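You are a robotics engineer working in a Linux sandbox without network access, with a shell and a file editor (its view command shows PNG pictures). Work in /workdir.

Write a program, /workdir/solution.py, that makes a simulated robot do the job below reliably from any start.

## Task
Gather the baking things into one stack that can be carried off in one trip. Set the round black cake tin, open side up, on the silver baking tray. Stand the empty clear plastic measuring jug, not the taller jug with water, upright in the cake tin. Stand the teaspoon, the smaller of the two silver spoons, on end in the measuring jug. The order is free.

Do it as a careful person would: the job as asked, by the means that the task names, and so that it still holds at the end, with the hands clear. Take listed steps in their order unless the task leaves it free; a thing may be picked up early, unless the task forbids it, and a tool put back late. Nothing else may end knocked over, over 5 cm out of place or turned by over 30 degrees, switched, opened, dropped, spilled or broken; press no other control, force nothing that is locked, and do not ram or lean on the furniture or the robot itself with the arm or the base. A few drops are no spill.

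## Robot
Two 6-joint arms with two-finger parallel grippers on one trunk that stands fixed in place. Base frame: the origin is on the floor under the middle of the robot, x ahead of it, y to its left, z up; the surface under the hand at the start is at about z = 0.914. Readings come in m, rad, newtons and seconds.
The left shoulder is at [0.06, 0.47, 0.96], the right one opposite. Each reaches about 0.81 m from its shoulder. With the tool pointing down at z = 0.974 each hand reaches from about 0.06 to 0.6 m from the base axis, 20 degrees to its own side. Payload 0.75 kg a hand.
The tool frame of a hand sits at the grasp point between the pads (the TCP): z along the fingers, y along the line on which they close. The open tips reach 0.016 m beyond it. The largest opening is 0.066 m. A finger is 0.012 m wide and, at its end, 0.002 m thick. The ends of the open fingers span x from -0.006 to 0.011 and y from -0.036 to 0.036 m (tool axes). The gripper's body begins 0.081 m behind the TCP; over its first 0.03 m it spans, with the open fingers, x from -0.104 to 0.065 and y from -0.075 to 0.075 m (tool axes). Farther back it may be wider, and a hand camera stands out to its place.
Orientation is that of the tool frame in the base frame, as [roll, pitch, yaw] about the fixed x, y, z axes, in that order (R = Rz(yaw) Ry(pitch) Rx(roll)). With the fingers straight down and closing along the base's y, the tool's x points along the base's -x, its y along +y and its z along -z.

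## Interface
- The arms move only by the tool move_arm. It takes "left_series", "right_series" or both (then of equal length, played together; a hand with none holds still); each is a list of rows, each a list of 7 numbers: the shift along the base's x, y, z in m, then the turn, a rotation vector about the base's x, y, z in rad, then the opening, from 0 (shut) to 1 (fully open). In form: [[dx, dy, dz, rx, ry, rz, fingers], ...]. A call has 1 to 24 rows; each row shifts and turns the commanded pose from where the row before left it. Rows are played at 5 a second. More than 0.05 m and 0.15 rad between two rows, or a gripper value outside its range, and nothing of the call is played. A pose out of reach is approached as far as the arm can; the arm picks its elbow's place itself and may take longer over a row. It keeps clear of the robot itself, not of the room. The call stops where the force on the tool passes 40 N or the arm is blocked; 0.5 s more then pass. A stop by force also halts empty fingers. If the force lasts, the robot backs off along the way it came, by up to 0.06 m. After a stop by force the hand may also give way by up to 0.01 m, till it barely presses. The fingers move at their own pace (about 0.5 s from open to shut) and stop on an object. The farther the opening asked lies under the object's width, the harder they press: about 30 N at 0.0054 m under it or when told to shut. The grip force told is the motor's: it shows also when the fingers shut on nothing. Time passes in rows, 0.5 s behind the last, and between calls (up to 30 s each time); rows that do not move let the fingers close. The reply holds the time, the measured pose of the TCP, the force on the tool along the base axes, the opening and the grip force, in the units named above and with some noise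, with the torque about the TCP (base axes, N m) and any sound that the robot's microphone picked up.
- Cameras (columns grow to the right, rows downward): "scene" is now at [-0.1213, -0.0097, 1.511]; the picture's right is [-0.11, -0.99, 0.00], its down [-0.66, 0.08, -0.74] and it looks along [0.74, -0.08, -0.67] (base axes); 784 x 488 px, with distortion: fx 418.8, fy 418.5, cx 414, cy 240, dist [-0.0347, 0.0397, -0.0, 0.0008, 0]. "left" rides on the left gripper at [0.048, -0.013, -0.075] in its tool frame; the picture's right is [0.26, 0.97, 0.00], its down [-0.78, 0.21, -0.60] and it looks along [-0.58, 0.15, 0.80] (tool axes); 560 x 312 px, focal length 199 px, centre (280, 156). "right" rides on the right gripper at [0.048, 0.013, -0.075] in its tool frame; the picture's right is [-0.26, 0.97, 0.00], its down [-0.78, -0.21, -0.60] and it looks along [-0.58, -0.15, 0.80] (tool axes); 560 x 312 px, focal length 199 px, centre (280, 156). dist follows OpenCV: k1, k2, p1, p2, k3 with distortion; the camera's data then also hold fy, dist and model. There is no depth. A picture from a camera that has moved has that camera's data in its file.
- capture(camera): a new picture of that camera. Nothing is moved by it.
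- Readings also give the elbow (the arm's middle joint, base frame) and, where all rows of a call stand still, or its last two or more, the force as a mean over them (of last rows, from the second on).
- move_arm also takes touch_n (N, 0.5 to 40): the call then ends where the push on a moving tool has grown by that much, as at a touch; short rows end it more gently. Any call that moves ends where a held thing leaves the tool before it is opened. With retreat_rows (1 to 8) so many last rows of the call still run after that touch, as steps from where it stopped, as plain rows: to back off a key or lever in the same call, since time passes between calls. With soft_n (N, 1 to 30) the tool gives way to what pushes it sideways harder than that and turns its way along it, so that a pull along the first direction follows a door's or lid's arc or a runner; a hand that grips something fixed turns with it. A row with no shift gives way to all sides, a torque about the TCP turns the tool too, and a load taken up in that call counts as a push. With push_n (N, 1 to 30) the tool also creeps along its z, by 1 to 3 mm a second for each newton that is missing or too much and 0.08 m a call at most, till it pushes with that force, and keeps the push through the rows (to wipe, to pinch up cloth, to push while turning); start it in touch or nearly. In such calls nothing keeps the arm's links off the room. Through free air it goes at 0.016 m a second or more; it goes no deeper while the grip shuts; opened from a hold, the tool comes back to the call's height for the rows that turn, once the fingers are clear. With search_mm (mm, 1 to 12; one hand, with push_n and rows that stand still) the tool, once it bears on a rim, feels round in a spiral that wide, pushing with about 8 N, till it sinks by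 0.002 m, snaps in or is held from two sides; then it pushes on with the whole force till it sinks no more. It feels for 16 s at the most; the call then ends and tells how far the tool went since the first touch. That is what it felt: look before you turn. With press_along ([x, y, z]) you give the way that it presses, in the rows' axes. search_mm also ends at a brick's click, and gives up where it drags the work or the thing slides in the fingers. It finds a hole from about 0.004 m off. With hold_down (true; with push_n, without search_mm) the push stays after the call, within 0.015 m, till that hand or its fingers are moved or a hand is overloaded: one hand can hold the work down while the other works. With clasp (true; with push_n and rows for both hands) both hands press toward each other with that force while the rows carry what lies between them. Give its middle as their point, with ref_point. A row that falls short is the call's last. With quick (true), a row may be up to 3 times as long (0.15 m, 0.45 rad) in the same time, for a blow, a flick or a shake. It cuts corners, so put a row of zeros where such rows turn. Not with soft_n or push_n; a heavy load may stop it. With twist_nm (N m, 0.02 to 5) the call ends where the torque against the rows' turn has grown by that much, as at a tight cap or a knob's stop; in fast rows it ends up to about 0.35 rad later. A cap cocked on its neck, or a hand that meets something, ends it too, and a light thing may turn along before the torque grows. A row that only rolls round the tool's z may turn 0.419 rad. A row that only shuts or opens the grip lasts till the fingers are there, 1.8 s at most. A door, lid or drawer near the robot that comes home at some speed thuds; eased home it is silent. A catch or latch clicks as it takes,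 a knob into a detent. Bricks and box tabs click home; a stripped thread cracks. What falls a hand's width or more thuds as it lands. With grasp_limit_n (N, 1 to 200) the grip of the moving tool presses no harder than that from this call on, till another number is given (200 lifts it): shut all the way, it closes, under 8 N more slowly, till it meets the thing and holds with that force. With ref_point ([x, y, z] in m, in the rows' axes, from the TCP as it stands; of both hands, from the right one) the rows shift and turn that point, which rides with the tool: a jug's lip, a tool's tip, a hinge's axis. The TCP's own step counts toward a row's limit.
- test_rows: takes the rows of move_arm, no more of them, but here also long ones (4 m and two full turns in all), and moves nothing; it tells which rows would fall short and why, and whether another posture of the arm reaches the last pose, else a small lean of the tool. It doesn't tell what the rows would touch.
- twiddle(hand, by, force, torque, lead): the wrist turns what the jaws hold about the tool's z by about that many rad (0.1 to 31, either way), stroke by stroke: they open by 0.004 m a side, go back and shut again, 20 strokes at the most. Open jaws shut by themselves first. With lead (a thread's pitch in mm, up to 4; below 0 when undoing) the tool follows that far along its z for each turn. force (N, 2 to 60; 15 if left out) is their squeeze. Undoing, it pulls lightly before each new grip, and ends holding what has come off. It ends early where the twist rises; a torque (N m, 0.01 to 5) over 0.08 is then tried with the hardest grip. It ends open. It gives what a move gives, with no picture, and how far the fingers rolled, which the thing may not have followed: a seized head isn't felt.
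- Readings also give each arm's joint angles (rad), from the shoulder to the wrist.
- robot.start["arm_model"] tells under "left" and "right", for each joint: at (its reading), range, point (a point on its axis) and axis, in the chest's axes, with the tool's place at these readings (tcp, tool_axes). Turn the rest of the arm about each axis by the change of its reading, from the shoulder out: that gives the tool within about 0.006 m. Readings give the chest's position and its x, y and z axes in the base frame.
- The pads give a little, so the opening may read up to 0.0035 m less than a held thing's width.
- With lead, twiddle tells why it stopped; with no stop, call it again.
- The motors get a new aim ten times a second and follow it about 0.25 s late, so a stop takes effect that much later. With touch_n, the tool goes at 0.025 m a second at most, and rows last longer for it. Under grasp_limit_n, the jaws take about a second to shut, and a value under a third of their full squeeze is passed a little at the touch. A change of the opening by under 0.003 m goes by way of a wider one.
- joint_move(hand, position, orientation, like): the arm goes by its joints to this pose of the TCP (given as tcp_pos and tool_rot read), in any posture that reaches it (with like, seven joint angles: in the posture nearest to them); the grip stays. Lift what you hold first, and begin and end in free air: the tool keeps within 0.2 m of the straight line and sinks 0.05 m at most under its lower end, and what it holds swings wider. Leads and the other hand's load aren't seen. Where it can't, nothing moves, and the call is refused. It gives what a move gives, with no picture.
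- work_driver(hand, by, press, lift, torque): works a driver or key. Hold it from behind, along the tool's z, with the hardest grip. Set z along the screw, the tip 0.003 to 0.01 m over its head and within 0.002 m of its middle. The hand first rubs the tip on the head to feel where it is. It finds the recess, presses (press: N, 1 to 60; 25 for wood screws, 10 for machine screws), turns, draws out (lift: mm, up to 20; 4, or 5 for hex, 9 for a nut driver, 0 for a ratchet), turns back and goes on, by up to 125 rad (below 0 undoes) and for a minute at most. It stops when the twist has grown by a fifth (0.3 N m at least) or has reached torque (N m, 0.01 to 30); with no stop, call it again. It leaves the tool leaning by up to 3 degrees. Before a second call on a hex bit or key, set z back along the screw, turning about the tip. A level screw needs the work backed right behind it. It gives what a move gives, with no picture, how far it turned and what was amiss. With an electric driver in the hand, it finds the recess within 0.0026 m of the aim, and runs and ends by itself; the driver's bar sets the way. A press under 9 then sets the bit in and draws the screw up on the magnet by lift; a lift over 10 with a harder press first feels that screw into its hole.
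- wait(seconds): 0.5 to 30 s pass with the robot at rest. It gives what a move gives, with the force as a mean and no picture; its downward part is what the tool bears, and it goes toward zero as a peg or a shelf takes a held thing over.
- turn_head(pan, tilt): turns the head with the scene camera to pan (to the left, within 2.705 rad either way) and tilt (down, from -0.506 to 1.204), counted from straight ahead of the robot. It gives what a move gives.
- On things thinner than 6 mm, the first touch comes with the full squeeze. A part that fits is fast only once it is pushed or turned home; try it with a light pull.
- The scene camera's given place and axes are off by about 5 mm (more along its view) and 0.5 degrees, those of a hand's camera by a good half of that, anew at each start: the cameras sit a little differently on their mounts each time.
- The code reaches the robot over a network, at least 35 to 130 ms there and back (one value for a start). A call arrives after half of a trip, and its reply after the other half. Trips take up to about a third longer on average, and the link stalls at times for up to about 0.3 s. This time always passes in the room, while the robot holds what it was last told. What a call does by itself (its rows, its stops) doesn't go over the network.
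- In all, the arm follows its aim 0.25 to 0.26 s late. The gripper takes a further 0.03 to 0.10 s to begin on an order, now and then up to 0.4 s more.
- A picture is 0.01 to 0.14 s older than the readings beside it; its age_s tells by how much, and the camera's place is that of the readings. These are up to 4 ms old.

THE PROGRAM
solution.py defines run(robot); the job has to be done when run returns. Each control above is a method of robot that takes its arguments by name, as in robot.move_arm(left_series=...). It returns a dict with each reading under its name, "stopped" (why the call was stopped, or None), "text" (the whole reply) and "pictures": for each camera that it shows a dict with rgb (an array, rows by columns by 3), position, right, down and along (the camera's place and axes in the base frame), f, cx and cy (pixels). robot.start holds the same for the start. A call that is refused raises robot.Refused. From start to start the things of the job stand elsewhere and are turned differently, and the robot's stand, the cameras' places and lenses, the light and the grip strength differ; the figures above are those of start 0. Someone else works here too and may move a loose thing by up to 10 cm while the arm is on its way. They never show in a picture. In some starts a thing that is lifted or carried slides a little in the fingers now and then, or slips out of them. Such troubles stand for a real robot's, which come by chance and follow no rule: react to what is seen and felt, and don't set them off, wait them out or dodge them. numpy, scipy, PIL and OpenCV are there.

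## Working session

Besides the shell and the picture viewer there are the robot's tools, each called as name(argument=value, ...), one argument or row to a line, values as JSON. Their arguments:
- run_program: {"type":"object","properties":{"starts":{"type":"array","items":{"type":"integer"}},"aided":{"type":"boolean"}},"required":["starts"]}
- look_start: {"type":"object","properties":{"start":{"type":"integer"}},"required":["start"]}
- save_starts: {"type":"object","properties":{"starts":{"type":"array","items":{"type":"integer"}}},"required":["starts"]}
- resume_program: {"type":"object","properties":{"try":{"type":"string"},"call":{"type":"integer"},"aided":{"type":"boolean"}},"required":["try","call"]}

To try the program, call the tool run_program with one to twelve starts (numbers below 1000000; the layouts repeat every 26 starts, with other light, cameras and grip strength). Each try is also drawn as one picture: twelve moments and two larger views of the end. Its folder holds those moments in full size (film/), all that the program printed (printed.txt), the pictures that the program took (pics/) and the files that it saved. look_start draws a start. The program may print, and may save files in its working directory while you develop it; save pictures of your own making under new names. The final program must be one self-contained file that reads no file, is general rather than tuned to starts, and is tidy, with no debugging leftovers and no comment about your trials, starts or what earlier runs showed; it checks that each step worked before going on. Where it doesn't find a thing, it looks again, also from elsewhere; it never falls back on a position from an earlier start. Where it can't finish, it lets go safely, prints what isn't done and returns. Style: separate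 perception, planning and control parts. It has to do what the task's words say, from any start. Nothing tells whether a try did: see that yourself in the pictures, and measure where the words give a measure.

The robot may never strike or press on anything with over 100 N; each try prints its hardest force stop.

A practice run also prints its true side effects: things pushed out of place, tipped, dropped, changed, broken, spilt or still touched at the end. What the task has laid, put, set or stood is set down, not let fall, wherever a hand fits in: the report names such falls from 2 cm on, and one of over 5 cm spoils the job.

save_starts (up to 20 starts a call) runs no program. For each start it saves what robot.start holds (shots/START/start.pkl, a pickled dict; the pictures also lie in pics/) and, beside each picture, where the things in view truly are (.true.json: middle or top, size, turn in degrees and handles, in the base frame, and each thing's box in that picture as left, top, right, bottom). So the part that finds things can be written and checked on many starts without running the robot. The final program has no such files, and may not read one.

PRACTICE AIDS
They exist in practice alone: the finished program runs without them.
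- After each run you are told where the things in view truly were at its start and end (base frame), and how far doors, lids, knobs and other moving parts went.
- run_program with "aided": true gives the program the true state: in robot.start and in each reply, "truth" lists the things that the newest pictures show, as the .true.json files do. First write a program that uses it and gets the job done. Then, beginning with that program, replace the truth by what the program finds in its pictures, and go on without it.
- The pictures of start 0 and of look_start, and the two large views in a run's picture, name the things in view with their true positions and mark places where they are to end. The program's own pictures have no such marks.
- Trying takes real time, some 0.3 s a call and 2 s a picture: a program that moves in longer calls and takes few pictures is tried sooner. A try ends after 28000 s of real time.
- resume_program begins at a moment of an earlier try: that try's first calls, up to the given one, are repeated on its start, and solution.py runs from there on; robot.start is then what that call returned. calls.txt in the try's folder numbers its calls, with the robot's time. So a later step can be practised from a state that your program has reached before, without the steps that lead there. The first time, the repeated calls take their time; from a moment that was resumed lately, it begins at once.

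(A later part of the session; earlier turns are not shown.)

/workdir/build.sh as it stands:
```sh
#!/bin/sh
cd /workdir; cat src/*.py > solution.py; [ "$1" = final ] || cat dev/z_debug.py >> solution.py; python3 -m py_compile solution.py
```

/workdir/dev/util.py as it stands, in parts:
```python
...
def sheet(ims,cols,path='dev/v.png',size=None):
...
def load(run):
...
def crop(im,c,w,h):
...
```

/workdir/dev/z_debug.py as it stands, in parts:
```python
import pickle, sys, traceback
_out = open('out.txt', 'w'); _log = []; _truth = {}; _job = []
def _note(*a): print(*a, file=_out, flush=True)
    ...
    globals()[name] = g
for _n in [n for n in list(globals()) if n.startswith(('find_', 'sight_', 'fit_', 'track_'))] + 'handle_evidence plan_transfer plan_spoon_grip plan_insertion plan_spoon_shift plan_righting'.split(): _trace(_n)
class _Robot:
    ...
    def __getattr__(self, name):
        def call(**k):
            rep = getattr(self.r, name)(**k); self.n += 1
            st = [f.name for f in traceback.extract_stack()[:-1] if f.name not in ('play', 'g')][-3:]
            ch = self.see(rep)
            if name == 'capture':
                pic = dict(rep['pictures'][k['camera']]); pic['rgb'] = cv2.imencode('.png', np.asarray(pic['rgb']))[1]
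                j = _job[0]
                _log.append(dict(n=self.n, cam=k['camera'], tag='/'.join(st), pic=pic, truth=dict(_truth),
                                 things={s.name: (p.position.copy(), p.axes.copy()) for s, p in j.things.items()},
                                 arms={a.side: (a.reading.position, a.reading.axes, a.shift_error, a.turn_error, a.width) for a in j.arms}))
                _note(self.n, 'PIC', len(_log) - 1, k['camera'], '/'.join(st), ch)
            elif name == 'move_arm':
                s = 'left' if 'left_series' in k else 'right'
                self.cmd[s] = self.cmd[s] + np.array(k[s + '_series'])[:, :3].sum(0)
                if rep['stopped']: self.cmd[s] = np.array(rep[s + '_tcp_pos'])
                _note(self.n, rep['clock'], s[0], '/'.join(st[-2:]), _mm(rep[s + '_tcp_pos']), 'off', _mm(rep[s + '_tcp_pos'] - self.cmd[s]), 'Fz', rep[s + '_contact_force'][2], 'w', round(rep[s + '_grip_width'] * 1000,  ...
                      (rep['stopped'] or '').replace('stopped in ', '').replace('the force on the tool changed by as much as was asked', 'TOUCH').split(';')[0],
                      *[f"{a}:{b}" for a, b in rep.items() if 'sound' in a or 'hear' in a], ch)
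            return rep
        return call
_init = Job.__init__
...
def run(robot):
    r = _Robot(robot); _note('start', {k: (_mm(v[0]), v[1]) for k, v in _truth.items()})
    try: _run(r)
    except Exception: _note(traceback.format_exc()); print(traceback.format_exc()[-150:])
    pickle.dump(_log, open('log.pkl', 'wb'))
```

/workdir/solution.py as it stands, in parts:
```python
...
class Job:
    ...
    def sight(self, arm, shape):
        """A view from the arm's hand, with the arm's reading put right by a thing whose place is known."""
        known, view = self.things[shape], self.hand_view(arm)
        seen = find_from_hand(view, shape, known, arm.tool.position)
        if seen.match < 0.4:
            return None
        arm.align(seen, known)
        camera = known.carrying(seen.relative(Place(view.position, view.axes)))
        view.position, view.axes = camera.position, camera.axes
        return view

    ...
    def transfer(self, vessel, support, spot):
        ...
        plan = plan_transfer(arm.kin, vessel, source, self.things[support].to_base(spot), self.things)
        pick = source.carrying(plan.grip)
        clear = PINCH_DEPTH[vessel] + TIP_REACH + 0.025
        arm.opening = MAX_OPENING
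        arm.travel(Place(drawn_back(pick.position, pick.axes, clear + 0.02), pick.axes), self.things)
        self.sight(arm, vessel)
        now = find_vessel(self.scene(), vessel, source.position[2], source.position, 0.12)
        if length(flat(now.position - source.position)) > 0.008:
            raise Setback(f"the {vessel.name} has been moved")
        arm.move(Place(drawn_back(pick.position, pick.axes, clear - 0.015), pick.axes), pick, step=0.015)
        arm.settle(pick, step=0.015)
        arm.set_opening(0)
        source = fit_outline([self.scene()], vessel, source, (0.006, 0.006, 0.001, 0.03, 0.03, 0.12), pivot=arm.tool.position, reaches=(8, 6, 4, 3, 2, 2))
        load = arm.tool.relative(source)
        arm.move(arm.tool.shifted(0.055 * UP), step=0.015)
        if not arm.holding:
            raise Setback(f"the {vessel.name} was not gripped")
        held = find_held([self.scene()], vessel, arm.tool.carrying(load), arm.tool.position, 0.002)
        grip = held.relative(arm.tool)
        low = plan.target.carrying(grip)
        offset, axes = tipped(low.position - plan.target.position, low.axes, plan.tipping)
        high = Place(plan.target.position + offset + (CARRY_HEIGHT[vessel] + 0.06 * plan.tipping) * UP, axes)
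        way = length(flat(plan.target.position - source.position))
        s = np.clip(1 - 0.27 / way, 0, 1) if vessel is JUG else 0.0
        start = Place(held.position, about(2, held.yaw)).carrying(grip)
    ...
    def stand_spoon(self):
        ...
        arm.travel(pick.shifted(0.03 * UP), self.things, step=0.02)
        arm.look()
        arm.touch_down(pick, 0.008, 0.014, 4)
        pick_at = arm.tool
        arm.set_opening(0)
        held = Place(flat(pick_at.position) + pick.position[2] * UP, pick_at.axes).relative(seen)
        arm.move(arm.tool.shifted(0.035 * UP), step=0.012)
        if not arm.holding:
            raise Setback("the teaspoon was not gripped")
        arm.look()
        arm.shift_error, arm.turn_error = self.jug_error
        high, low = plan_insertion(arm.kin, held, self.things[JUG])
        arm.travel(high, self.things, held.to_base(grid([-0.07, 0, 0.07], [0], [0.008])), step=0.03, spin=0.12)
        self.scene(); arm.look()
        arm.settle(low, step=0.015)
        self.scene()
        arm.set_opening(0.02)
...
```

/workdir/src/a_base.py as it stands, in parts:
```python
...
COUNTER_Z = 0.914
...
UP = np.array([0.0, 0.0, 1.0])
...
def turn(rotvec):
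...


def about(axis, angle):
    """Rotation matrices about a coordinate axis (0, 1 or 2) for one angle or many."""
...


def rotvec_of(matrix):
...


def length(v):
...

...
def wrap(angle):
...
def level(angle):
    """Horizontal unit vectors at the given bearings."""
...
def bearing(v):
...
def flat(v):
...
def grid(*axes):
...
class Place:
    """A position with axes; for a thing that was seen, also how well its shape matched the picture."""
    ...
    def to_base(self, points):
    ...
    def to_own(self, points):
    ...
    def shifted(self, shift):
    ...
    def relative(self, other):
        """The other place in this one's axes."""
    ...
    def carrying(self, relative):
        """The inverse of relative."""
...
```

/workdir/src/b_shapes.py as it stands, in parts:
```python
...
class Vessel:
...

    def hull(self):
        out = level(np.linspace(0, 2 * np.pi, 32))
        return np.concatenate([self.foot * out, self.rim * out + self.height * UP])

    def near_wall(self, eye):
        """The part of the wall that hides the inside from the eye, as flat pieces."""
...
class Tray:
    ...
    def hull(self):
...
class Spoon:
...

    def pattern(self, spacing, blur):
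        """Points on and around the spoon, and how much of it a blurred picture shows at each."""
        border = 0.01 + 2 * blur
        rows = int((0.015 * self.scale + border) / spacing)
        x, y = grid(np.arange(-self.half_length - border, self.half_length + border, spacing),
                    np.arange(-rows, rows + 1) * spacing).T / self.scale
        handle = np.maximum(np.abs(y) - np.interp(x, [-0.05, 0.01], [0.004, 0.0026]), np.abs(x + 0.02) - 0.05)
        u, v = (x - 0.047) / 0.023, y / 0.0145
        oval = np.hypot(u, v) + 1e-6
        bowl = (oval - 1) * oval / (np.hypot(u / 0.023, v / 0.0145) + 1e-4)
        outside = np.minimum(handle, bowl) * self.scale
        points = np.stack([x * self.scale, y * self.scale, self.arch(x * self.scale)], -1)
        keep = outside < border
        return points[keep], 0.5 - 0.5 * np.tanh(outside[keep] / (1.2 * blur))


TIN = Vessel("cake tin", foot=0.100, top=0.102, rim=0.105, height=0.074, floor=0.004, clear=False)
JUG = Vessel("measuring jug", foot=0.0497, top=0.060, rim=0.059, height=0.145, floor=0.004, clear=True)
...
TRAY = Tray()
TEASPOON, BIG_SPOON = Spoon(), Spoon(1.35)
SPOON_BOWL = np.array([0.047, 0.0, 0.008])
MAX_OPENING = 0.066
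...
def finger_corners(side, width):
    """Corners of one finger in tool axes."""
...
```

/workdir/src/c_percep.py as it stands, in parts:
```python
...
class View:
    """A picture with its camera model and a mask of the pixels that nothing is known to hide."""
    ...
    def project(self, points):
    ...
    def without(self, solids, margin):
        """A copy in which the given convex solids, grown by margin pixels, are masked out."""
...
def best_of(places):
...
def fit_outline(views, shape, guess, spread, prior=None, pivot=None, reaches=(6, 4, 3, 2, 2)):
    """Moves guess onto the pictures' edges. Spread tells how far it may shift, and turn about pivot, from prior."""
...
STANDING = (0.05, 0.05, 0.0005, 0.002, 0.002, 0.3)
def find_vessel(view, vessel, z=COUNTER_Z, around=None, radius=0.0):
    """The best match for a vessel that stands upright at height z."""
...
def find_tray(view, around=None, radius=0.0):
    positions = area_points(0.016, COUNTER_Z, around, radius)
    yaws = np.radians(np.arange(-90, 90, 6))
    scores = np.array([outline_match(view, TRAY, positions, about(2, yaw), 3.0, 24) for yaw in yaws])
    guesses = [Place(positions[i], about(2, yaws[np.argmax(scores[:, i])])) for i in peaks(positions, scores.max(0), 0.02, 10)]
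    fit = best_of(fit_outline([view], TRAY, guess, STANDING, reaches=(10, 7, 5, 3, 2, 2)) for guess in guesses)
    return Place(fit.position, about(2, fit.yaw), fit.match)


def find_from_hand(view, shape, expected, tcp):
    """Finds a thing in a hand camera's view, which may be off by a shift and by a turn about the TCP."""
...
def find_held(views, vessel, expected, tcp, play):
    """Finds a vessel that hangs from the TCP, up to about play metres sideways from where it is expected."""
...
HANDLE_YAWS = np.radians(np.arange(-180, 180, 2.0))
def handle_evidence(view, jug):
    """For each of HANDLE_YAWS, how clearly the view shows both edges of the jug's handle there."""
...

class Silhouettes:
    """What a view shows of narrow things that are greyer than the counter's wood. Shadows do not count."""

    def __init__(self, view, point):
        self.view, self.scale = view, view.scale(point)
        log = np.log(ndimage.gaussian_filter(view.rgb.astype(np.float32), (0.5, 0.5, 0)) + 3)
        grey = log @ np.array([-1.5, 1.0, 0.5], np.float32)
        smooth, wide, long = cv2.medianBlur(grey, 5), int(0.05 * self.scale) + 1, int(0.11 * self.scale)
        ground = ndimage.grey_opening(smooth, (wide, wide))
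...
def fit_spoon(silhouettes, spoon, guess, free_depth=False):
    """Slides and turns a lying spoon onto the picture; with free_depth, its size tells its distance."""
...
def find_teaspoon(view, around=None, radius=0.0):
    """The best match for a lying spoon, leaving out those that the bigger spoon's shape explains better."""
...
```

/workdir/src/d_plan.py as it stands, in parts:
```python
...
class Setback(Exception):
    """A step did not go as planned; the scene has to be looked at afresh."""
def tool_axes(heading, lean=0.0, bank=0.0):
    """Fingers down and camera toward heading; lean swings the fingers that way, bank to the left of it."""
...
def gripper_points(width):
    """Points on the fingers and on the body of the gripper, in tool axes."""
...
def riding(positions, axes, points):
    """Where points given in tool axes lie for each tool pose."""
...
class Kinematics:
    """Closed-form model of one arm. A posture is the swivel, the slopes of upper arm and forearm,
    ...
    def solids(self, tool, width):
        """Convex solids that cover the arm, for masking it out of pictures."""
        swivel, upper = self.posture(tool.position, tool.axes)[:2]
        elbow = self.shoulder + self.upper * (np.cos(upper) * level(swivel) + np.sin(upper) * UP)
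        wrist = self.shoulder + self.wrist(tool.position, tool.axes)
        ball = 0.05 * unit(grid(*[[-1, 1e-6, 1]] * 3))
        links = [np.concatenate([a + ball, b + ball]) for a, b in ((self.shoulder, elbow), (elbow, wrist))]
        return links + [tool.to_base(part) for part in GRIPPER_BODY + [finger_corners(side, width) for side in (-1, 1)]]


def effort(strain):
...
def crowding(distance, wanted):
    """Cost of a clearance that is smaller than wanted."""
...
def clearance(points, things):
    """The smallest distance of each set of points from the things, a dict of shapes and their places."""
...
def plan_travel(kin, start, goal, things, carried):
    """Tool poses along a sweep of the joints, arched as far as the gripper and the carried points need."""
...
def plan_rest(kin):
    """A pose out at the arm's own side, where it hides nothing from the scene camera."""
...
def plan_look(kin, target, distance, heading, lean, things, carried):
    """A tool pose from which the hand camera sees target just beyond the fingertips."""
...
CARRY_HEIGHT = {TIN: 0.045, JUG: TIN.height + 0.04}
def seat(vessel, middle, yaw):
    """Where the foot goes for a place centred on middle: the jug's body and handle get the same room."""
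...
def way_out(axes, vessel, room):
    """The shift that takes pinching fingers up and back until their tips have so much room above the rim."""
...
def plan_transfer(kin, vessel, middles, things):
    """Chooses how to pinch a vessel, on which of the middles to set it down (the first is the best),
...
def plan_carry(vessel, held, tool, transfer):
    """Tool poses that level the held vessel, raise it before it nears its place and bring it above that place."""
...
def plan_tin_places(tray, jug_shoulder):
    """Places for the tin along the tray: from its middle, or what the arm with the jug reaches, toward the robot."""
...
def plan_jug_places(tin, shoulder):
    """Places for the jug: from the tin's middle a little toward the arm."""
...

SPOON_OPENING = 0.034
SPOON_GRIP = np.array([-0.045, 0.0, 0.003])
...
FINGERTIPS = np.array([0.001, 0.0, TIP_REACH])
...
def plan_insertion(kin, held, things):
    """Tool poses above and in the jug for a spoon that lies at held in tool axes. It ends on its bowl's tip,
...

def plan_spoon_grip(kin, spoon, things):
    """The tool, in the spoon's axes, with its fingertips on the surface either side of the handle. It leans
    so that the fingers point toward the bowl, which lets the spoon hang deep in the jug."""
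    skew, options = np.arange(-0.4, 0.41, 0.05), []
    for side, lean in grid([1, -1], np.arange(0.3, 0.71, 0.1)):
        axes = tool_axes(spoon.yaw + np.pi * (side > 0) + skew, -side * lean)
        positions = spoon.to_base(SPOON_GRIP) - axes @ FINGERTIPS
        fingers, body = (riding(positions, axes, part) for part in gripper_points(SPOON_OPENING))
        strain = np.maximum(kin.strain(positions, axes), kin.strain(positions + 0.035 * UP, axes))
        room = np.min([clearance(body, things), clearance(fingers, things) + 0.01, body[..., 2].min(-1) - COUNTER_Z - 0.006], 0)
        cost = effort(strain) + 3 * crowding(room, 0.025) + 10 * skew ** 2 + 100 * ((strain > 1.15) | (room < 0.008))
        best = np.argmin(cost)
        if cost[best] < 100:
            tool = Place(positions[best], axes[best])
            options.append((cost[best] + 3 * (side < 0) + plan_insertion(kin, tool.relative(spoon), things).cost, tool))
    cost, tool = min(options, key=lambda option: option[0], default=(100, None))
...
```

```bash
cd /workdir && python3 - <<'E'
p='src/d_plan.py';s=open(p).read()
a=s.index('def plan_spoon_grip(')
s=s[:a]+'''def squared(spoon, tool):
    """The spoon as fingers that close on its handle leave it: between their tips and along their pads."""
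    along = np.cross(tool.axes[:, 1], UP)
    axes = about(2, bearing(along * np.sign(along @ spoon.axes[:, 0])))
    tips = tool.to_base(FINGERTIPS)
    return Place(tips - axes @ [spoon.to_own(tips)[0], 0, SPOON_GRIP[2]], axes)


def plan_spoon_grip(kin, spoon, things):
    """The tool, in the spoon's axes, with its fingertips on the surface either side of the handle. It leans
    so that the fingers point toward the bowl, which lets the spoon hang deep in the jug."""
    skew, options = np.arange(-0.8, 0.81, 0.05), []
    bowls = spoon.to_base(SPOON_GRIP) + level(spoon.yaw + skew)[:, None] * np.array([[0.05], [0.08], [0.11]])
    for side, lean in grid([1, -1], np.arange(0.3, 0.71, 0.1)):
        axes = tool_axes(spoon.yaw + np.pi * (side > 0) + skew, -side * lean)
        positions = spoon.to_base(SPOON_GRIP) - axes @ FINGERTIPS
        fingers, body = (riding(positions, axes, part) for part in gripper_points(SPOON_OPENING))
        strain = np.maximum(kin.strain(positions, axes), kin.strain(positions + 0.035 * UP, axes))
        room = np.min([clearance(body, things), clearance(fingers, things) + 0.01, body[..., 2].min(-1) - COUNTER_Z - 0.006], 0)
        cost = (effort(strain) + 3 * crowding(room, 0.025) + (10 + 20 * crowding(clearance(bowls, things), 0.025)) * skew ** 2
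                + 100 * ((strain > 1.15) | (room < 0.008)))
        best = np.argmin(cost)
        if cost[best] < 100:
            tool = Place(positions[best], axes[best])
            insertion = plan_insertion(kin, tool.relative(squared(spoon, tool)), things)
            options.append((cost[best] + 3 * (side < 0) + insertion.cost, tool))
    cost, tool = min(options, key=lambda option: option[0], default=(100, None))
    if cost >= 100:
        raise Setback("the teaspoon cannot be gripped so that it goes into the jug")
    return spoon.relative(tool)
'''
s=s.replace("SPOON_OPENING = 0.034","SPOON_OPENING = 0.038")
open(p,'w').write(s)

p='src/b_shapes.py';s=open(p).read()
s=s.replace('''    def pattern(self, spacing, blur):''','''    def hull(self):
        return grid([-self.half_length, 0.0, self.half_length], [-0.015, 0.015], [0.0, 0.014])

    def pattern(self, spacing, blur):''')
open(p,'w').write(s)

p='src/c_percep.py';s=open(p).read()
s=s.replace('''    fit = best_of(fit_outline([view], TRAY, guess, STANDING, reaches=(10, 7, 5, 3, 2, 2)) for guess in guesses)
    return Place(fit.position, about(2, fit.yaw), fit.match)
''','''    fit = best_of(fit_outline([view], TRAY, guess, (0.05, 0.05, 0.006, 0.002, 0.002, 0.3), reaches=(10, 7, 5, 3, 2, 2))
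                  for guess in guesses)
    return Place(fit.position, about(2, fit.yaw), fit.match)


def past(view, shape, place):
    """The view without what a thing covers."""
    return view.without([place.to_base(shape.hull())], 3)


def into_tin(view, tin):
    return view.without(tin.to_base(TIN.near_wall(tin.to_own(view.position))), 2)


def find_jug(view, tin):
    """The measuring jug with the way its handle points, whether it stands on the counter or in the tin."""
    outside, inside = past(view, TIN, tin), into_tin(view, tin)
    jug = best_of([find_vessel(outside, JUG), find_vessel(inside, JUG, tin.position[2] + TIN.floor, tin.position, 0.05)])
    return with_handle([inside], jug, np.inf)
''')
s=s.replace('''class Silhouettes:''','''def with_handle(views, jug, doubt):
    """The jug turned about its axis to where its handle shows, within about doubt radians."""
    evidence = sum(handle_evidence(view, jug) for view in views) - (wrap(HANDLE_YAWS - jug.yaw) / doubt) ** 2
    return Place(jug.position, jug.axes @ about(2, HANDLE_YAWS[np.argmax(evidence)] - jug.yaw), jug.match)


class Silhouettes:''')
open(p,'w').write(s)
E
cat > src/e_control.py <<'E'


# ============================== control ==============================

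class Arm:
    """One arm. Its pose is kept in the scene camera's frame: the reading less the error seen last."""

    def __init__(self, robot, side):
        self.robot, self.side = robot, side
        self.kin = Kinematics(robot.start, side)
        self.opening = MAX_OPENING
        self.load = None
        self.forget_error()
        self.read(robot.start)

    def read(self, reply):
        self.reading = Place(reply[f"{self.side}_tcp_pos"], Rotation.from_euler("xyz", reply[f"{self.side}_tool_rot"]).as_matrix())
        self.width = reply[f"{self.side}_grip_width"]

    @property
    def tool(self):
        return Place(self.reading.position - self.shift_error, self.reading.axes @ self.turn_error.T)

    @property
    def holding(self):
        return self.opening == 0 and self.width > 0.001

    @property
    def carried(self):
        """Points on what the hand carries, in tool axes."""
        return self.load.place.to_base(self.load.shape.hull()) if self.load else np.zeros((0, 3))

    def align(self, seen, known):
        """Takes the reading's error from a thing that the hand camera has at seen and that stands at known."""
        tool = known.carrying(seen.relative(self.tool))
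        self.shift_error, self.turn_error = self.reading.position - tool.position, tool.axes.T @ self.reading.axes

    def forget_error(self):
        self.shift_error, self.turn_error = np.zeros(3), np.eye(3)

    def look(self):
        view = View(self.robot.capture(camera=self.side)["pictures"][self.side])
        camera = self.tool.carrying(self.reading.relative(Place(view.position, view.axes)))
        view.position, view.axes = camera.position, camera.axes
        return view.without([self.tool.to_base(finger_corners(side, self.width)) for side in (-1, 1)], 8)

    def play(self, rows, **options):
        """Plays rows of shifts and turns; tells why they were stopped, if they were."""
        rows = [[*map(float, row), self.opening / MAX_OPENING] for row in rows]
        for i in range(0, len(rows), 24):
            try:
                reply = self.robot.move_arm(**{f"{self.side}_series": rows[i:i + 24]}, **options)
            except self.robot.Refused as refusal:
                raise Setback(str(refusal)) from refusal
            self.read(reply)
            if reply["stopped"]:
                return reply["stopped"]
        return None

    def rows_through(self, poses, step, spin, ease=True):
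        """Rows that pass through the poses at up to step metres and spin radians each, easing in and out."""
        poses = [self.tool] + list(poses)
        positions, turns = np.array([p.position for p in poses]), Rotation.from_matrix([p.axes for p in poses])
        spans = np.maximum(length(np.diff(positions, axis=0)) / step, (turns[1:] * turns[:-1].inv()).magnitude() / spin)
        marks = np.concatenate([[0], np.cumsum(spans + 1e-6)])
        pace = np.ones(int(np.ceil(marks[-1])))
        if ease:
            pace = np.concatenate([[0.5], pace[1:], [0.5]])
        times = np.minimum(np.concatenate([[0], np.cumsum(pace)]) * marks[-1] / pace.sum(), marks[-1])
        positions = np.stack([np.interp(times, marks, column) for column in positions.T], 1)
        turns = Slerp(marks, turns)(times)
        return np.hstack([np.diff(positions, axis=0), (turns[1:] * turns[:-1].inv()).as_rotvec()])

    def move(self, *poses, step=0.03, spin=0.12):
        stopped = self.play(self.rows_through(poses, step, spin))
        if self.load and not self.holding:
            raise Setback(f"the {self.load.shape.name} is not in the fingers")
        if stopped:
            raise Setback(stopped)

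    def settle(self, pose, step=0.015, tolerance=0.004):
        """Moves to a pose and takes up what the soft joints leave of the way."""
        for _ in range(3):
            if length(pose.position - self.tool.position) < tolerance and length(rotvec_of(pose.axes @ self.tool.axes.T)) < 0.06:
                return
            self.move(pose, step=step)
        if length(pose.position - self.tool.position) > tolerance + 0.012:
            raise Setback(f"the {self.side} hand did not get where it was sent")

    def travel(self, goal, things):
        step, spin = (0.03, 0.11) if self.load else (0.045, 0.14)
        self.move(*plan_travel(self.kin, self.tool, goal, things, self.carried), step=step, spin=spin)

    def set_opening(self, opening):
        self.opening = opening
        self.play([np.zeros(6)])

    def touch_down(self, pose):
        """Goes down through pose until the fingertips meet the surface."""
        bottom = pose.shifted(-0.016 * UP)
        for force in (4, 7, 12):
            stopped = self.play(self.rows_through([bottom], 0.004, 0.05, ease=False), touch_n=force)
            # The joints' friction reads as a touch too, so one far above the surface does not count.
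            if not stopped or self.tool.position[2] - pose.position[2] < 0.008:
                return

    def let_go(self, opening, way):
        """Opens the fingers and draws them away by the given shift."""
        self.load = None
        self.set_opening(opening)
        self.settle(self.tool.shifted(way), tolerance=0.02)
E
cat > src/f_task.py <<'E'


# ============================== the job ==============================

# What a hand carries: its shape, its place in tool axes, and where it was taken from.
Load = namedtuple("Load", "shape place source")

HEAD_POSES = [(0.0, 0.8), (0.4, 0.75), (-0.4, 0.75)]
GOOD_MATCH = {TIN: 0.5, TRAY: 0.5, JUG: 0.3, TEASPOON: 0.7}
MAX_ROUNDS = 16


class Job:
    def __init__(self, robot):
        self.robot = robot
        self.arms = [Arm(robot, "left"), Arm(robot, "right")]
        self.things = {}
        self.head_pose = None
        self.scene_error = np.zeros(3)
        self.spoon_let_go = False

    def arms_by_reach(self, position):
        return sorted(self.arms, key=lambda arm: length(position - arm.kin.shoulder))

    def other(self, arm):
        return self.arms[1 - self.arms.index(arm)]

    # ---------- looking ----------

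    def turn_head(self, pose):
        if pose != self.head_pose:
            self.robot.turn_head(pan=pose[0], tilt=pose[1])
            self.head_pose = pose

    def scene(self):
        view = View(self.robot.capture(camera="scene")["pictures"]["scene"])
        view.position -= self.scene_error
        return view.without([solid for arm in self.arms for solid in arm.kin.solids(arm.tool, arm.width)], 5)

    def hand_view(self, arm):
        other = self.other(arm)
        return arm.look().without(other.kin.solids(other.tool, other.width), 5)

    def aim(self, arm, target, distance, heading, lean):
        arm.travel(plan_look(arm.kin, target, distance, heading, lean, self.things, arm.carried), self.things)

    def sight(self, arm, shape):
        """A view from the arm's hand, with the arm's reading put right by a thing whose place is known."""
        known, view = self.things[shape], self.hand_view(arm)
        seen = find_from_hand(view, shape, known, arm.tool.position)
        if seen.match < 0.3:
            return None
        arm.align(seen, known)
        camera = known.carrying(seen.relative(Place(view.position, view.axes)))
        view.position, view.axes = camera.position, camera.axes
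        return view

    def rest(self):
        for arm in self.arms:
            arm.forget_error()
            goal = plan_rest(arm.kin)
            if length(goal.position - arm.tool.position) > 0.05:
                arm.opening = MAX_OPENING
                arm.travel(goal, self.things)

    def viewpoints(self):
        """Views of the counter: from the head first, then from the head turned and from the hands."""
        self.rest()
        for pose in HEAD_POSES:
            self.turn_head(pose)
            yield self.scene()

    def survey(self):
        """Finds the tin, the tray and the jug."""
        for view in self.viewpoints():
            tin = find_vessel(view, TIN)
            tray = find_tray(past(view, TIN, tin))
            error = (tray.position[2] - COUNTER_Z) * UP
            self.scene_error += error
            view.position -= error
            tray = tray.shifted(-error)
            tin = find_vessel(view, TIN, COUNTER_Z + TRAY.floor * stands_on_tray(tin, tray), tin.position, 0.015)
            found = {TRAY: tray, TIN: tin, JUG: find_jug(view, tin)}
            missing = [shape.name for shape, place in found.items() if place.match < GOOD_MATCH[shape]]
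            if not missing:
                self.things = found
                return view
        raise Setback(f"the {missing[0]} was not found")

    # ---------- tin and jug ----------

    def pinch(self, arm, vessel, grip):
        source = self.things[vessel]
        pick = source.carrying(grip)
        arm.travel(pick.shifted(way_out(pick.axes, vessel, 0.05)), self.things)
        self.sight(arm, vessel)
        arm.settle(pick.shifted(way_out(pick.axes, vessel, 0.015)), tolerance=0.01)
        now = find_vessel(self.scene(), vessel, source.position[2], source.position, 0.12)
        if length(flat(now.position - source.position)) > 0.008:
            raise Setback(f"the {vessel.name} has been moved")
        arm.settle(pick)
        arm.set_opening(0)
        if not arm.holding:
            raise Setback(f"the {vessel.name} was not gripped")
        gripped = fit_outline([self.scene()], vessel, source, (0.006, 0.006, 0.001, 0.03, 0.03, 0.12), pivot=arm.tool.position,
                              reaches=(10, 8, 6, 4, 3, 2, 2))
        arm.load = Load(vessel, arm.tool.relative(gripped), source)

    def check_load(self, arm, views, play):
        """Measures how the vessel hangs from the fingers now."""
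        vessel, tcp = arm.load.shape, arm.tool.position
        held = find_held(views, vessel, arm.tool.carrying(arm.load.place), tcp, play)
        if held.match < 0.7 * GOOD_MATCH[vessel]:
            raise Setback(f"the {vessel.name} does not show in the hand")
        if vessel is JUG:
            held = with_handle(views, held, 0.7)
        arm.load = arm.load._replace(place=arm.tool.relative(held))
        return held

    def lift(self, arm):
        before = arm.load.place
        arm.settle(arm.tool.shifted(0.045 * UP), tolerance=0.015)
        held = self.check_load(arm, [self.scene()], 0.002)
        if arm.load.place.to_own(np.zeros(3))[2] - before.to_own(np.zeros(3))[2] > 0.012 or held.tilt > 0.3:
            raise Setback(f"the {arm.load.shape.name} slid in the fingers")
        return held

    def set_down(self, arm, support, middle):
        """Lowers the vessel onto its support in stages, each from a new look at both."""
        vessel, observer = arm.load.shape, self.other(arm)
        spot = self.things[support].to_own(middle)
        if vessel is JUG:
            self.aim(observer, middle + 0.06 * UP, 0.33, -1.3 * np.sign(observer.kin.shoulder[1]), 0.5)
        strokes = 0
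        for _ in range(8):
            views = [self.scene()]
            self.follow(support, past(views[0], vessel, arm.tool.carrying(arm.load.place)))
            if vessel is JUG:
                views = [into_tin(view, self.things[TIN]) for view in views + [self.sight(observer, TIN)] if view]
            held = self.check_load(arm, views, 0.01)
            target = Place(seat(vessel, self.things[support].to_base(spot), held.yaw), about(2, held.yaw))
            low, gap = target.carrying(held.relative(arm.tool)), held.position[2] - target.position[2]
            aside = length(flat(target.position - held.position))
            if gap > support.height + 0.005 and aside > 0.012:
                arm.settle(low.shifted(min(gap, support.height + 0.025) * UP), tolerance=0.007)
            elif gap > 0.035:
                arm.move(low.shifted(min(gap, support.height + 0.01) * UP), low.shifted(0.018 * UP), step=0.012)
            elif strokes == 0 or gap > 0.006 * strokes:
                arm.move(low.shifted(-0.003 * UP), step=0.005)
                strokes += 1
            else:
                self.things[vessel] = target
                arm.let_go(0.05, way_out(arm.tool.axes, vessel, 0.04))
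                return
        raise Setback(f"the {vessel.name} did not come to stand")

    def follow(self, shape, view):
        """Keeps up with a support that may have been moved."""
        known = self.things[shape]
        now = find_tray(view, known.position, 0.12) if shape is TRAY else find_vessel(view, shape, known.position[2], known.position, 0.12)
        if now.match > GOOD_MATCH[shape] and length(flat(now.position - known.position)) > 0.006:
            self.things[shape] = now.shifted((known.position - now.position) * UP)

    def transfer(self, vessel, support, middles):
        arm = self.arms_by_reach(self.things[vessel].position)[0]
        plan = plan_transfer(arm.kin, vessel, middles, self.things)
        self.pinch(arm, vessel, plan.grip)
        held = self.lift(arm)
        arm.move(*plan_carry(vessel, held, arm.tool, plan))
        self.set_down(arm, support, plan.middle)

    # ---------- teaspoon ----------

    def take_spoon(self, arm, spoon):
        arm.opening = SPOON_OPENING
        self.aim(arm, spoon.position, 0.19, spoon.yaw + np.pi, -0.45)
        seen = find_teaspoon(self.hand_view(arm), spoon.to_base(SPOON_BOWL), 0.05)
        if seen.match < GOOD_MATCH[TEASPOON]:
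            raise Setback("the teaspoon is not where it was seen")
        grip = plan_spoon_grip(arm.kin, spoon, self.things)
        arm.travel(seen.carrying(grip).shifted(0.045 * UP), self.things)
        arm.settle(seen.carrying(grip).shifted(0.025 * UP), step=0.008, tolerance=0.006)
        close = fit_spoon(Silhouettes(self.hand_view(arm), seen.position), TEASPOON, seen)
        self.scene()
        arm.touch_down(seen.carrying(grip))
        spoon = squared(seen, arm.tool)
        arm.set_opening(0)
        if not arm.holding:
            raise Setback("the teaspoon was not gripped")
        arm.load = Load(TEASPOON, arm.tool.relative(spoon), spoon)
        arm.move(arm.tool.shifted(0.04 * UP), step=0.012)
        arm.look()

    def stand_spoon(self, view):
        for shape, place in self.things.items():
            view = past(view, shape, place)
        spoon = find_teaspoon(view)
        arm, jug = self.arms_by_reach(spoon.position)[0], self.things[JUG]
        self.take_spoon(arm, spoon)
        insertion = plan_insertion(arm.kin, arm.load.place, self.things)
        self.aim(arm, jug.position + 0.05 * UP, 0.3, bearing(jug.position - arm.kin.shoulder), 0.35)
        self.sight(arm, TIN)
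        observer = self.other(arm)
        self.aim(observer, jug.position + 0.09 * UP, 0.3, -1.0 * np.sign(observer.kin.shoulder[1]), 0.55)
        arm.travel(insertion.above, self.things)
        self.scene(); self.sight(observer, TIN)
        halfway = Place(0.7 * insertion.inside.position + 0.3 * insertion.above.position,
                        turn(0.3 * rotvec_of(insertion.above.axes @ insertion.inside.axes.T)) @ insertion.inside.axes)
        arm.settle(halfway)
        self.scene(); self.sight(observer, TIN)
        arm.move(insertion.inside, step=0.007)
        self.scene(); self.sight(observer, TIN)
        arm.let_go(0.02, 0.04 * (UP - arm.tool.axes[:, 2]))
        self.spoon_let_go = True
        self.sight(observer, TIN)

    # ---------- the whole ----------

    def recover(self):
        """Puts back what is still held and takes the hands out of the way."""
        for arm in self.arms:
            if arm.load and arm.holding:
                back = arm.load.source.carrying(arm.load.place.relative(Place(np.zeros(3))))
                if length(flat(back.position - arm.tool.position)) > 0.05:
                    rise = max(back.position[2] + CARRY_HEIGHT.get(arm.load.shape, 0.28) - arm.tool.position[2], 0)
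                    arm.move(arm.tool.shifted(rise * UP))
                    arm.travel(back.shifted(0.04 * UP), {s: p for s, p in self.things.items() if s is not arm.load.shape})
                arm.settle(back.shifted(0.015 * UP), tolerance=0.008)
                arm.move(back, step=0.005)
            if length(plan_rest(arm.kin).position - arm.tool.position) > 0.05:
                arm.let_go(max(arm.opening, SPOON_OPENING), way_out(arm.tool.axes, TIN, 0.03))

    def next_step(self):
        """Looks at the scene and does the first thing that is missing; tells whether all was done already."""
        view = self.survey()
        tray, tin, jug = (self.things[shape] for shape in (TRAY, TIN, JUG))
        jug_shoulder = self.arms_by_reach(jug.position)[0].kin.shoulder
        if not stands_on_tray(tin, tray):
            self.transfer(TIN, TRAY, plan_tin_places(tray, jug_shoulder))
        elif not stands_in_tin(jug, tin):
            self.transfer(JUG, TIN, plan_jug_places(tin, jug_shoulder))
        elif not self.spoon_let_go:
            self.stand_spoon(view)
        else:
            return True
        return False

    def work(self):
        for _ in range(MAX_ROUNDS):
            try:
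                if self.next_step():
                    return
            except Setback:
                self.recover()


def stands_on_tray(tin, tray):
    return bool(np.all(np.abs(tray.to_own(tin.position)[:2]) < TRAY.half - TIN.foot - 0.009))


def stands_in_tin(jug, tin):
    return length(flat(jug.position - tin.position)) < 0.055


def run(robot):
    Job(robot).work()
E
sed -i 's/MAX_ROUNDS = 16/MAX_ROUNDS = 8/' src/f_task.py
python3 - <<'E'
p='/workdir/dev/z_debug.py';s=open(p).read()
s=s.replace("'handle_evidence plan_transfer","'with_handle plan_transfer")
s=s.replace("            return rep\n        return call","""                _ev.append(dict(n=self.n, side=s, tag='/'.join(f.name for f in traceback.extract_stack()), pos=np.array(rep[s + '_tcp_pos']), rot=rep[s + '_tool_rot'], w=rep[s + '_grip_width'], F=rep[s + '_contact_force'], stop=rep['stopped'], truth=dict(_truth),
                                err=[(a.shift_error, a.turn_error) for a in _job[0].arms if a.side == s][0]))
            return rep\n        return call""").replace("_job = []","_job = []; _ev = []").replace("    pickle.dump(_log, open('log.pkl', 'wb'))","    pickle.dump(_log, open('log.pkl', 'wb')); pickle.dump(_ev, open('ev.pkl', 'wb'))")
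open(p,'w').write(s)
E
./build.sh
```

```text
(no output)
```

run_program(
  starts=[2,4,21],
  aided=true,
)

```text
start 2: the program ran to its end; ended at 232 s after 126 calls; force stops 0; side effects: none; picture: runs/010_start2/film.png
truly, at the start (base frame, m): cake tin middle [0.413, -0.307, 0.951], turned -86.0 degrees; baking tray middle [0.477, 0.056, 0.923], turned 5.0 degrees; measuring jug middle [0.556, 0.367, 0.986], turned -75.0 degrees; teaspoon middle [0.377, 0.424, 0.921], turned 143.0 degrees; measuring jug top [0.552, 0.381, 0.918], turned -75.0 degrees
truly, at the end (base frame, m): cake tin middle [0.446, 0.055, 0.955], turned -98.0 degrees; baking tray middle [0.477, 0.056, 0.923], turned 5.0 degrees; measuring jug middle [0.442, 0.066, 0.994], turned -44.0 degrees; teaspoon middle [0.38, 0.431, 0.921], turned 148.0 degrees; dinner plate middle [0.43, 0.745, 0.933], turned -73.0 degrees; dinner plate middle [0.43, 0.745, 0.926], turned -90.0 degrees

start 4: the program ran to its end; ended at 137 s after 83 calls; force stops 0; side effects: none; picture: runs/010_start4/film.png
truly, at the start (base frame, m): cake tin middle [0.437, -0.299, 0.951], turned -148.0 degrees; baking tray middle [0.479, 0.065, 0.923], turned 177.0 degrees; measuring jug middle [0.652, 0.338, 0.986], turned 18.0 degrees; teaspoon middle [0.366, 0.328, 0.921], turned -44.0 degrees; measuring jug top [0.638, 0.333, 0.918], turned 18.0 degrees
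truly, at the end (base frame, m): cake tin middle [0.447, 0.067, 0.955], turned -160.0 degrees; baking tray middle [0.479, 0.065, 0.923], turned 177.0 degrees; measuring jug middle [0.441, 0.068, 0.994], turned -9.0 degrees; teaspoon middle [0.449, 0.056, 0.991], turned 125.0 degrees; measuring jug top [0.426, 0.07, 0.926], turned -9.0 degrees; dinner plate middle [0.43, 0.695, 0.933], turned -73.0 degrees; dinner plate middle [0.43, 0.695, 0.926], turned -90.0 degrees

start 21: the program ran to its end; ended at 61 s after 43 calls; force stops 0; side effects: none; picture: runs/010_start21/film.png
truly, at the start (base frame, m): cake tin middle [0.505, -0.39, 0.951], turned 176.0 degrees; baking tray middle [0.5, -0.05, 0.923], turned 0.0 degrees; measuring jug middle [0.644, 0.255, 0.986], turned 167.0 degrees; teaspoon middle [0.436, 0.178, 0.921], turned 49.0 degrees; measuring jug top [0.658, 0.252, 0.918], turned 167.0 degrees; dinner plate middle [0.48, 0.595, 0.933], turned -73.0 degrees; dinner plate middle [0.48, 0.595, 0.926], turned -90.0 degrees
truly, at the end (base frame, m): cake tin middle [0.431, -0.041, 0.955], turned 176.0 degrees; baking tray middle [0.5, -0.05, 0.923], turned 0.0 degrees; measuring jug middle [0.667, 0.253, 0.986], turned -163.0 degrees; teaspoon middle [0.436, 0.178, 0.921], turned 49.0 degrees; measuring jug top [0.681, 0.257, 0.918], turned -163.0 degrees; mug middle [0.89, 0.52, 0.961], turned 110.0 degrees; spoon middle [0.73, 0.6, 0.923], turned -92.0 degrees; fork middle [0.67, 0.6, 0.925], turned -87.0 degrees; sink stopper middle [1.0, 0.4, 0.928], turned -90.0 degrees; dinner plate middle [0.48, 0.595, 0.933], turned -73.0 degrees; dinner plate middle [0.48, 0.595, 0.926], turned -90.0 degrees; mug middle [0.9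, 0.67, 0.961], turned 60.0 degrees; tumbler middle [1.07, 0.495, 0.96], turned -90.0 degrees
9, in settle
    raise Setback(f"the {self.side} hand did not get where it was sent")
<run_path>.Setback: the left hand did not get where it was sent
```

```bash
cd /workdir && sed -n '/find_teaspoon/,$p' runs/010_start4/out.txt | cut -c1-170 | sed 's/ off [-0-9,]*//; s/[a-z_]*\/hand_view\/look//; s/scene [a-z_/]*/scene/' | head -40; echo; grep -E 'SETBACK|teaspoon|touch_down|take_spoon/set_op' runs/010_start2/out.txt | cut -c1-150 | head -24; echo; sed -n '/plan_transfer measuring/,/Traceback/p' runs/010_start21/out.txt | cut -c1-170
```

```text
  = find_teaspoon  <364,319,914 y-42 t0 m0.90>
52 87.5 l travel/move 348,328,1021 Fz 7.5 w 37.9  
53 PIC 22 left  
  = find_teaspoon  <370,318,914 y-41 t0 m0.85>
  = plan_spoon_grip  <-55,0,16 y0 t146 m0.00>
54 94.1 l travel/move 328,350,973 Fz 7.6 w 37.9  
55 95.8 l settle/move 328,356,954 Fz 5.4 w 37.9  
56 PIC 23 left  
  = fit_spoon teaspoon <366,330,914 y-40 t0 m0.71>
57 PIC 24 scene 
58 98.8 l take_spoon/touch_down 329,357,935 Fz -4.2 w 37.9 row 8 (left hand): TOUCH 
59 99.9 l take_spoon/set_opening 327,357,934 Fz 0.0 w 6.8  spoon[360,322,921 y-43 t11 f911]
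60 101.5 l take_spoon/move 325,358,966 Fz -11.6 w 6.8  spoon[357,324,951 y-43 t10 f940]
61 PIC 25 left stand_spoon/take_spoon/look spoon[357,324,952 y-43 t10 f941]
  = plan_insertion  <418,72,1235 y132 t130 m0.00> <439,49,1054 y132 t144 m0.00> 0.694
62 107.5 l travel/move 336,217,1131 Fz -11.2 w 6.8  spoon[313,220,1090 y-175 t54 f1032]
63 109.6 l travel/move 332,170,1138 Fz -12.5 w 6.8  spoon[320,199,1097 y132 t47 f1040]
64 PIC 26 left  spoon[321,199,1097 y132 t47 f1040]
  = find_from_hand cake tin <461,45,921 y0 t1 m0.49>
65 113.7 r travel/move 328,-81,1135 Fz -6.3 w 65.9  spoon[320,199,1098 y131 t47 f1041]
66 115.9 l travel/move 431,60,1232 Fz -14.2 w 6.8  spoon[439,69,1177 y129 t78 f1106]
67 PIC 27 scene spoon[439,68,1177 y129 t78 f1107]
68 PIC 28 right  spoon[440,68,1177 y129 t78 f1107]
  = find_from_hand cake tin <438,59,913 y0 t0 m0.90>
69 119.0 l settle/move 444,46,1112 Fz 7.4 w 6.8  spoon[447,59,1059 y131 t71 f990]
70 120.0 l settle/move 443,44,1100 Fz -9.3 w 6.8  spoon[444,59,1047 y132 t69 f979]
71 121.2 l settle/move 445,44,1107 Fz -7.1 w 6.8  spoon[447,59,1055 y131 t69 f986]
72 PIC 29 scene 
73 PIC 30 right  
  = find_from_hand cake tin <446,61,917 y-0 t1 m0.93>
74 124.0 l stand_spoon/move 451,38,1060 Fz 7.1 w 6.8  jug[440,66,997 y-10 t4 f917] spoon[451,55,1009 y132 t66 f941] jb[422,72,929]
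75 PIC 31 scene 
76 PIC 32 right  spoon[451,55,1008 y132 t66 f941]
  = find_from_hand cake tin <446,60,918 y0 t1 m0.89>
77 125.5 l let_go/set_opening 451,38,1058 Fz 7.9 w 19.7  jug[441,68,994 y-9 t0 f922] spoon[449,56,991 y125 t70 f923] jb[426,70,926]
78 127.5 l settle/move 439,50,1103 Fz -9.5 w 19.7  
79 128.8 l settle/move 436,55,1131 Fz -3.1 w 19.7  
80 PIC 33 right  
  = find_from_hand cake tin <446,61,917 y0 t0 m0.92>
81 133.0 l travel/move 244,604,1237 Fz 12.3 w 65.8  

  = find_teaspoon  <377,426,914 y141 t0 m0.87>
  = find_teaspoon  <385,425,914 y145 t0 m0.83>
  = fit_spoon teaspoon <380,420,914 y145 t0 m0.60>
63 100.2 l take_spoon/touch_down 429,393,925 off 0,0,0 Fz -1.7 w 37.6 row 11 (left hand): TOUCH 
64 101.2 l take_spoon/set_opening 428,393,925 off -1,0,0 Fz -3.2 w 0.1  
SETBACK the teaspoon was not gripped
  = find_teaspoon  <377,426,914 y141 t0 m0.88>
  = find_teaspoon  <385,425,914 y145 t0 m0.82>
  = fit_spoon teaspoon <380,420,914 y145 t0 m0.59>
75 125.2 l take_spoon/touch_down 430,392,924 off 0,0,0 Fz -0.2 w 38.3 row 12 (left hand): TOUCH 
76 126.2 l take_spoon/set_opening 427,392,926 off -3,0,2 Fz -1.7 w 0.1  spoon[378,428,921 y146 t0 f914]
SETBACK the teaspoon was not gripped
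  = find_teaspoon  <379,429,914 y144 t0 m0.88>
  = find_teaspoon  <386,429,914 y148 t0 m0.83>
  = fit_spoon teaspoon <383,423,914 y149 t0 m0.61>
87 149.9 l take_spoon/touch_down 432,398,924 off 0,0,0 Fz -2.2 w 38.1 row 12 (left hand): TOUCH 
88 150.9 l take_spoon/set_opening 431,399,925 off -1,1,1 Fz -1.7 w 0.1  spoon[380,430,921 y148 t5 f913]
SETBACK the teaspoon was not gripped
  = find_teaspoon  <380,432,914 y145 t0 m0.89>
  = find_teaspoon  <388,432,914 y150 t0 m0.86>
  = fit_spoon teaspoon <384,426,914 y151 t0 m0.60>
99 174.6 l take_spoon/touch_down 434,405,924 off 0,0,0 Fz -1.7 w 38.0 row 11 (left hand): TOUCH 
100 175.7 l take_spoon/set_opening 434,405,928 off 0,0,3 Fz -2.4 w 0.1  
SETBACK the teaspoon was not gripped

  = plan_transfer measuring jug <-20,-55,124 y-6 t134 m0.00> 430,-40,922 3.072 0.200
25 43.7 l travel/move 654,321,1124 off -1,2,-8 Fz -9.4 w 66.0  
26 PIC 9 left sight/hand_view/look 
  = find_from_hand measuring jug <700,242,942 y167 t0 m0.38>
27 45.7 l settle/move 708,303,1117 off -4,3,-8 Fz -4.0 w 66.0  
28 PIC 10 scene transfer/pinch/scene 
  = find_vessel measuring jug <658,254,914 y0 t0 m0.74>
29 47.8 l settle/move 728,292,1071 off -8,3,-2 Fz 1.2 w 66.0  jug[646,255,988 y167 t2 f913]
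30 48.8 l settle/move 731,291,1063 off -8,4,-4 Fz 5.3 w 66.0  jug[655,255,986 y170 t0 f914] jb[669,252,918]
31 50.0 l pinch/set_opening 732,291,1060 off -6,3,-7 Fz -0.3 w 3.1  jug[694,227,988 y-148 t2 f913] jb[707,233,919]
32 PIC 11 scene transfer/pinch/scene 
  = fit_outline measuring jug <703,233,918 y-168 t3 m0.84>
33 51.0 l settle/move 732,290,1060 off -6,3,-52 Fz -0.1 w 3.1  
34 52.0 l settle/move 731,290,1060 off -7,2,-97 Fz 0.2 w 3.1  jug[692,228,988 y-148 t1 f914] jb[705,234,919]
35 52.8 l settle/move 731,291,1062 off -9,2,-140 Fz -2.2 w 3.1  jug[692,228,989 y-148 t1 f915] jb[704,235,920]
SETBACK the left hand did not get where it was sent
36 53.8 l settle/move 725,296,1064 off -2,-8,-151 Fz -0.1 w 3.1  jug[680,238,990 y-154 t0 f917] jb[694,244,922]
37 54.8 l settle/move 721,298,1064 off 0,-15,-161 Fz -0.5 w 3.1  jug[671,245,990 y-159 t0 f917] jb[685,250,922]
38 55.8 l settle/move 719,300,1066 off 1,-21,-169 Fz -0.3 w 3.1  jug[668,248,992 y-161 t1 f919] jb[682,253,924]
39 56.8 l recover/move 717,301,1064 off -1,-25,-164 Fz 1.7 w 3.1  jug[664,252,990 y-163 t1 f916] jb[678,256,921]
40 57.8 l let_go/set_opening 716,301,1065 off -1,-25,-163 Fz 2.5 w 38.3  jug[667,253,986 y-163 t0 f914] jb[681,257,918]
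41 58.8 l settle/move 715,303,1063 off 21,-43,-239 Fz -2.5 w 38.3  
42 59.8 l settle/move 713,306,1062 off 40,-58,-316 Fz -6.8 w 38.3  
43 60.8 l settle/move 709,310,1074 off 55,-70,-381 Fz -6.9 w 38.3  
SETBACK the left hand did not get where it was sent
Traceback (most recent call last):
```

```bash
cd /workdir && grep -E 'PIC' runs/010_start2/out.txt | sed -n '26,32p' | cut -c1-60; cat > dev/pv.py <<'E'
"""usage: run:idx[:x,y,z[:zoom]] ..."""
from dev.util import *
G=source(); ims=[]; C={}
for a in sys.argv[1:]:
    f=a.split(':'); L=C.setdefault(f[0],None) or load(f[0]); C[f[0]]=L; e=L[int(f[1])]; im=e['pic']['rgb']
    if len(f)>2:
        v=G['View'](e['pic']); k=float(f[3]) if len(f)>3 else 1.5
        im=crop(im,v.project(np.array(eval(f[2]))),int(560/k),int(312/k))
    ims.append(lab(cv2.resize(im,(560,312),interpolation=cv2.INTER_CUBIC),f'{f[0]} {f[1]}'))
sheet(ims,min(3,len(ims)))
E
python3 - <<'E'
from dev.util import *
L=load('010_start2'); print([(i,e['cam']) for i,e in enumerate(L) if 'spoon' in e['tag']][:4])
E
```

```text
61 PIC 25 left take_spoon/hand_view/look 
62 PIC 26 scene stand_spoon/take_spoon/scene 
68 PIC 27 scene survey/viewpoints/scene 
70 PIC 28 left take_spoon/hand_view/look 
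73 PIC 29 left take_spoon/hand_view/look 
74 PIC 30 scene stand_spoon/take_spoon/scene 
80 PIC 31 scene survey/viewpoints/scene 
[(24, 'left'), (25, 'left'), (26, 'scene'), (28, 'left')]
```

```bash
cd /workdir && python3 -m dev.pv 010_start2:24 010_start2:25 010_start2:26:.42,.4,.94:3 010_start4:22 010_start4:23 010_start4:25 010_start4:26 010_start4:27:.44,.06,1.12:2 010_start4:28:.44,.06,1.12:2 010_start4:29:.44,.06,1.05:2 010_start4:30:.44,.06,1.05:2 010_start4:32:.44,.06,1.03:2 010_start4:33:.44,.06,1.03:2 010_start4:34:.44,.06,1.0:3 010_start21:9
```

```text
(no output)
```

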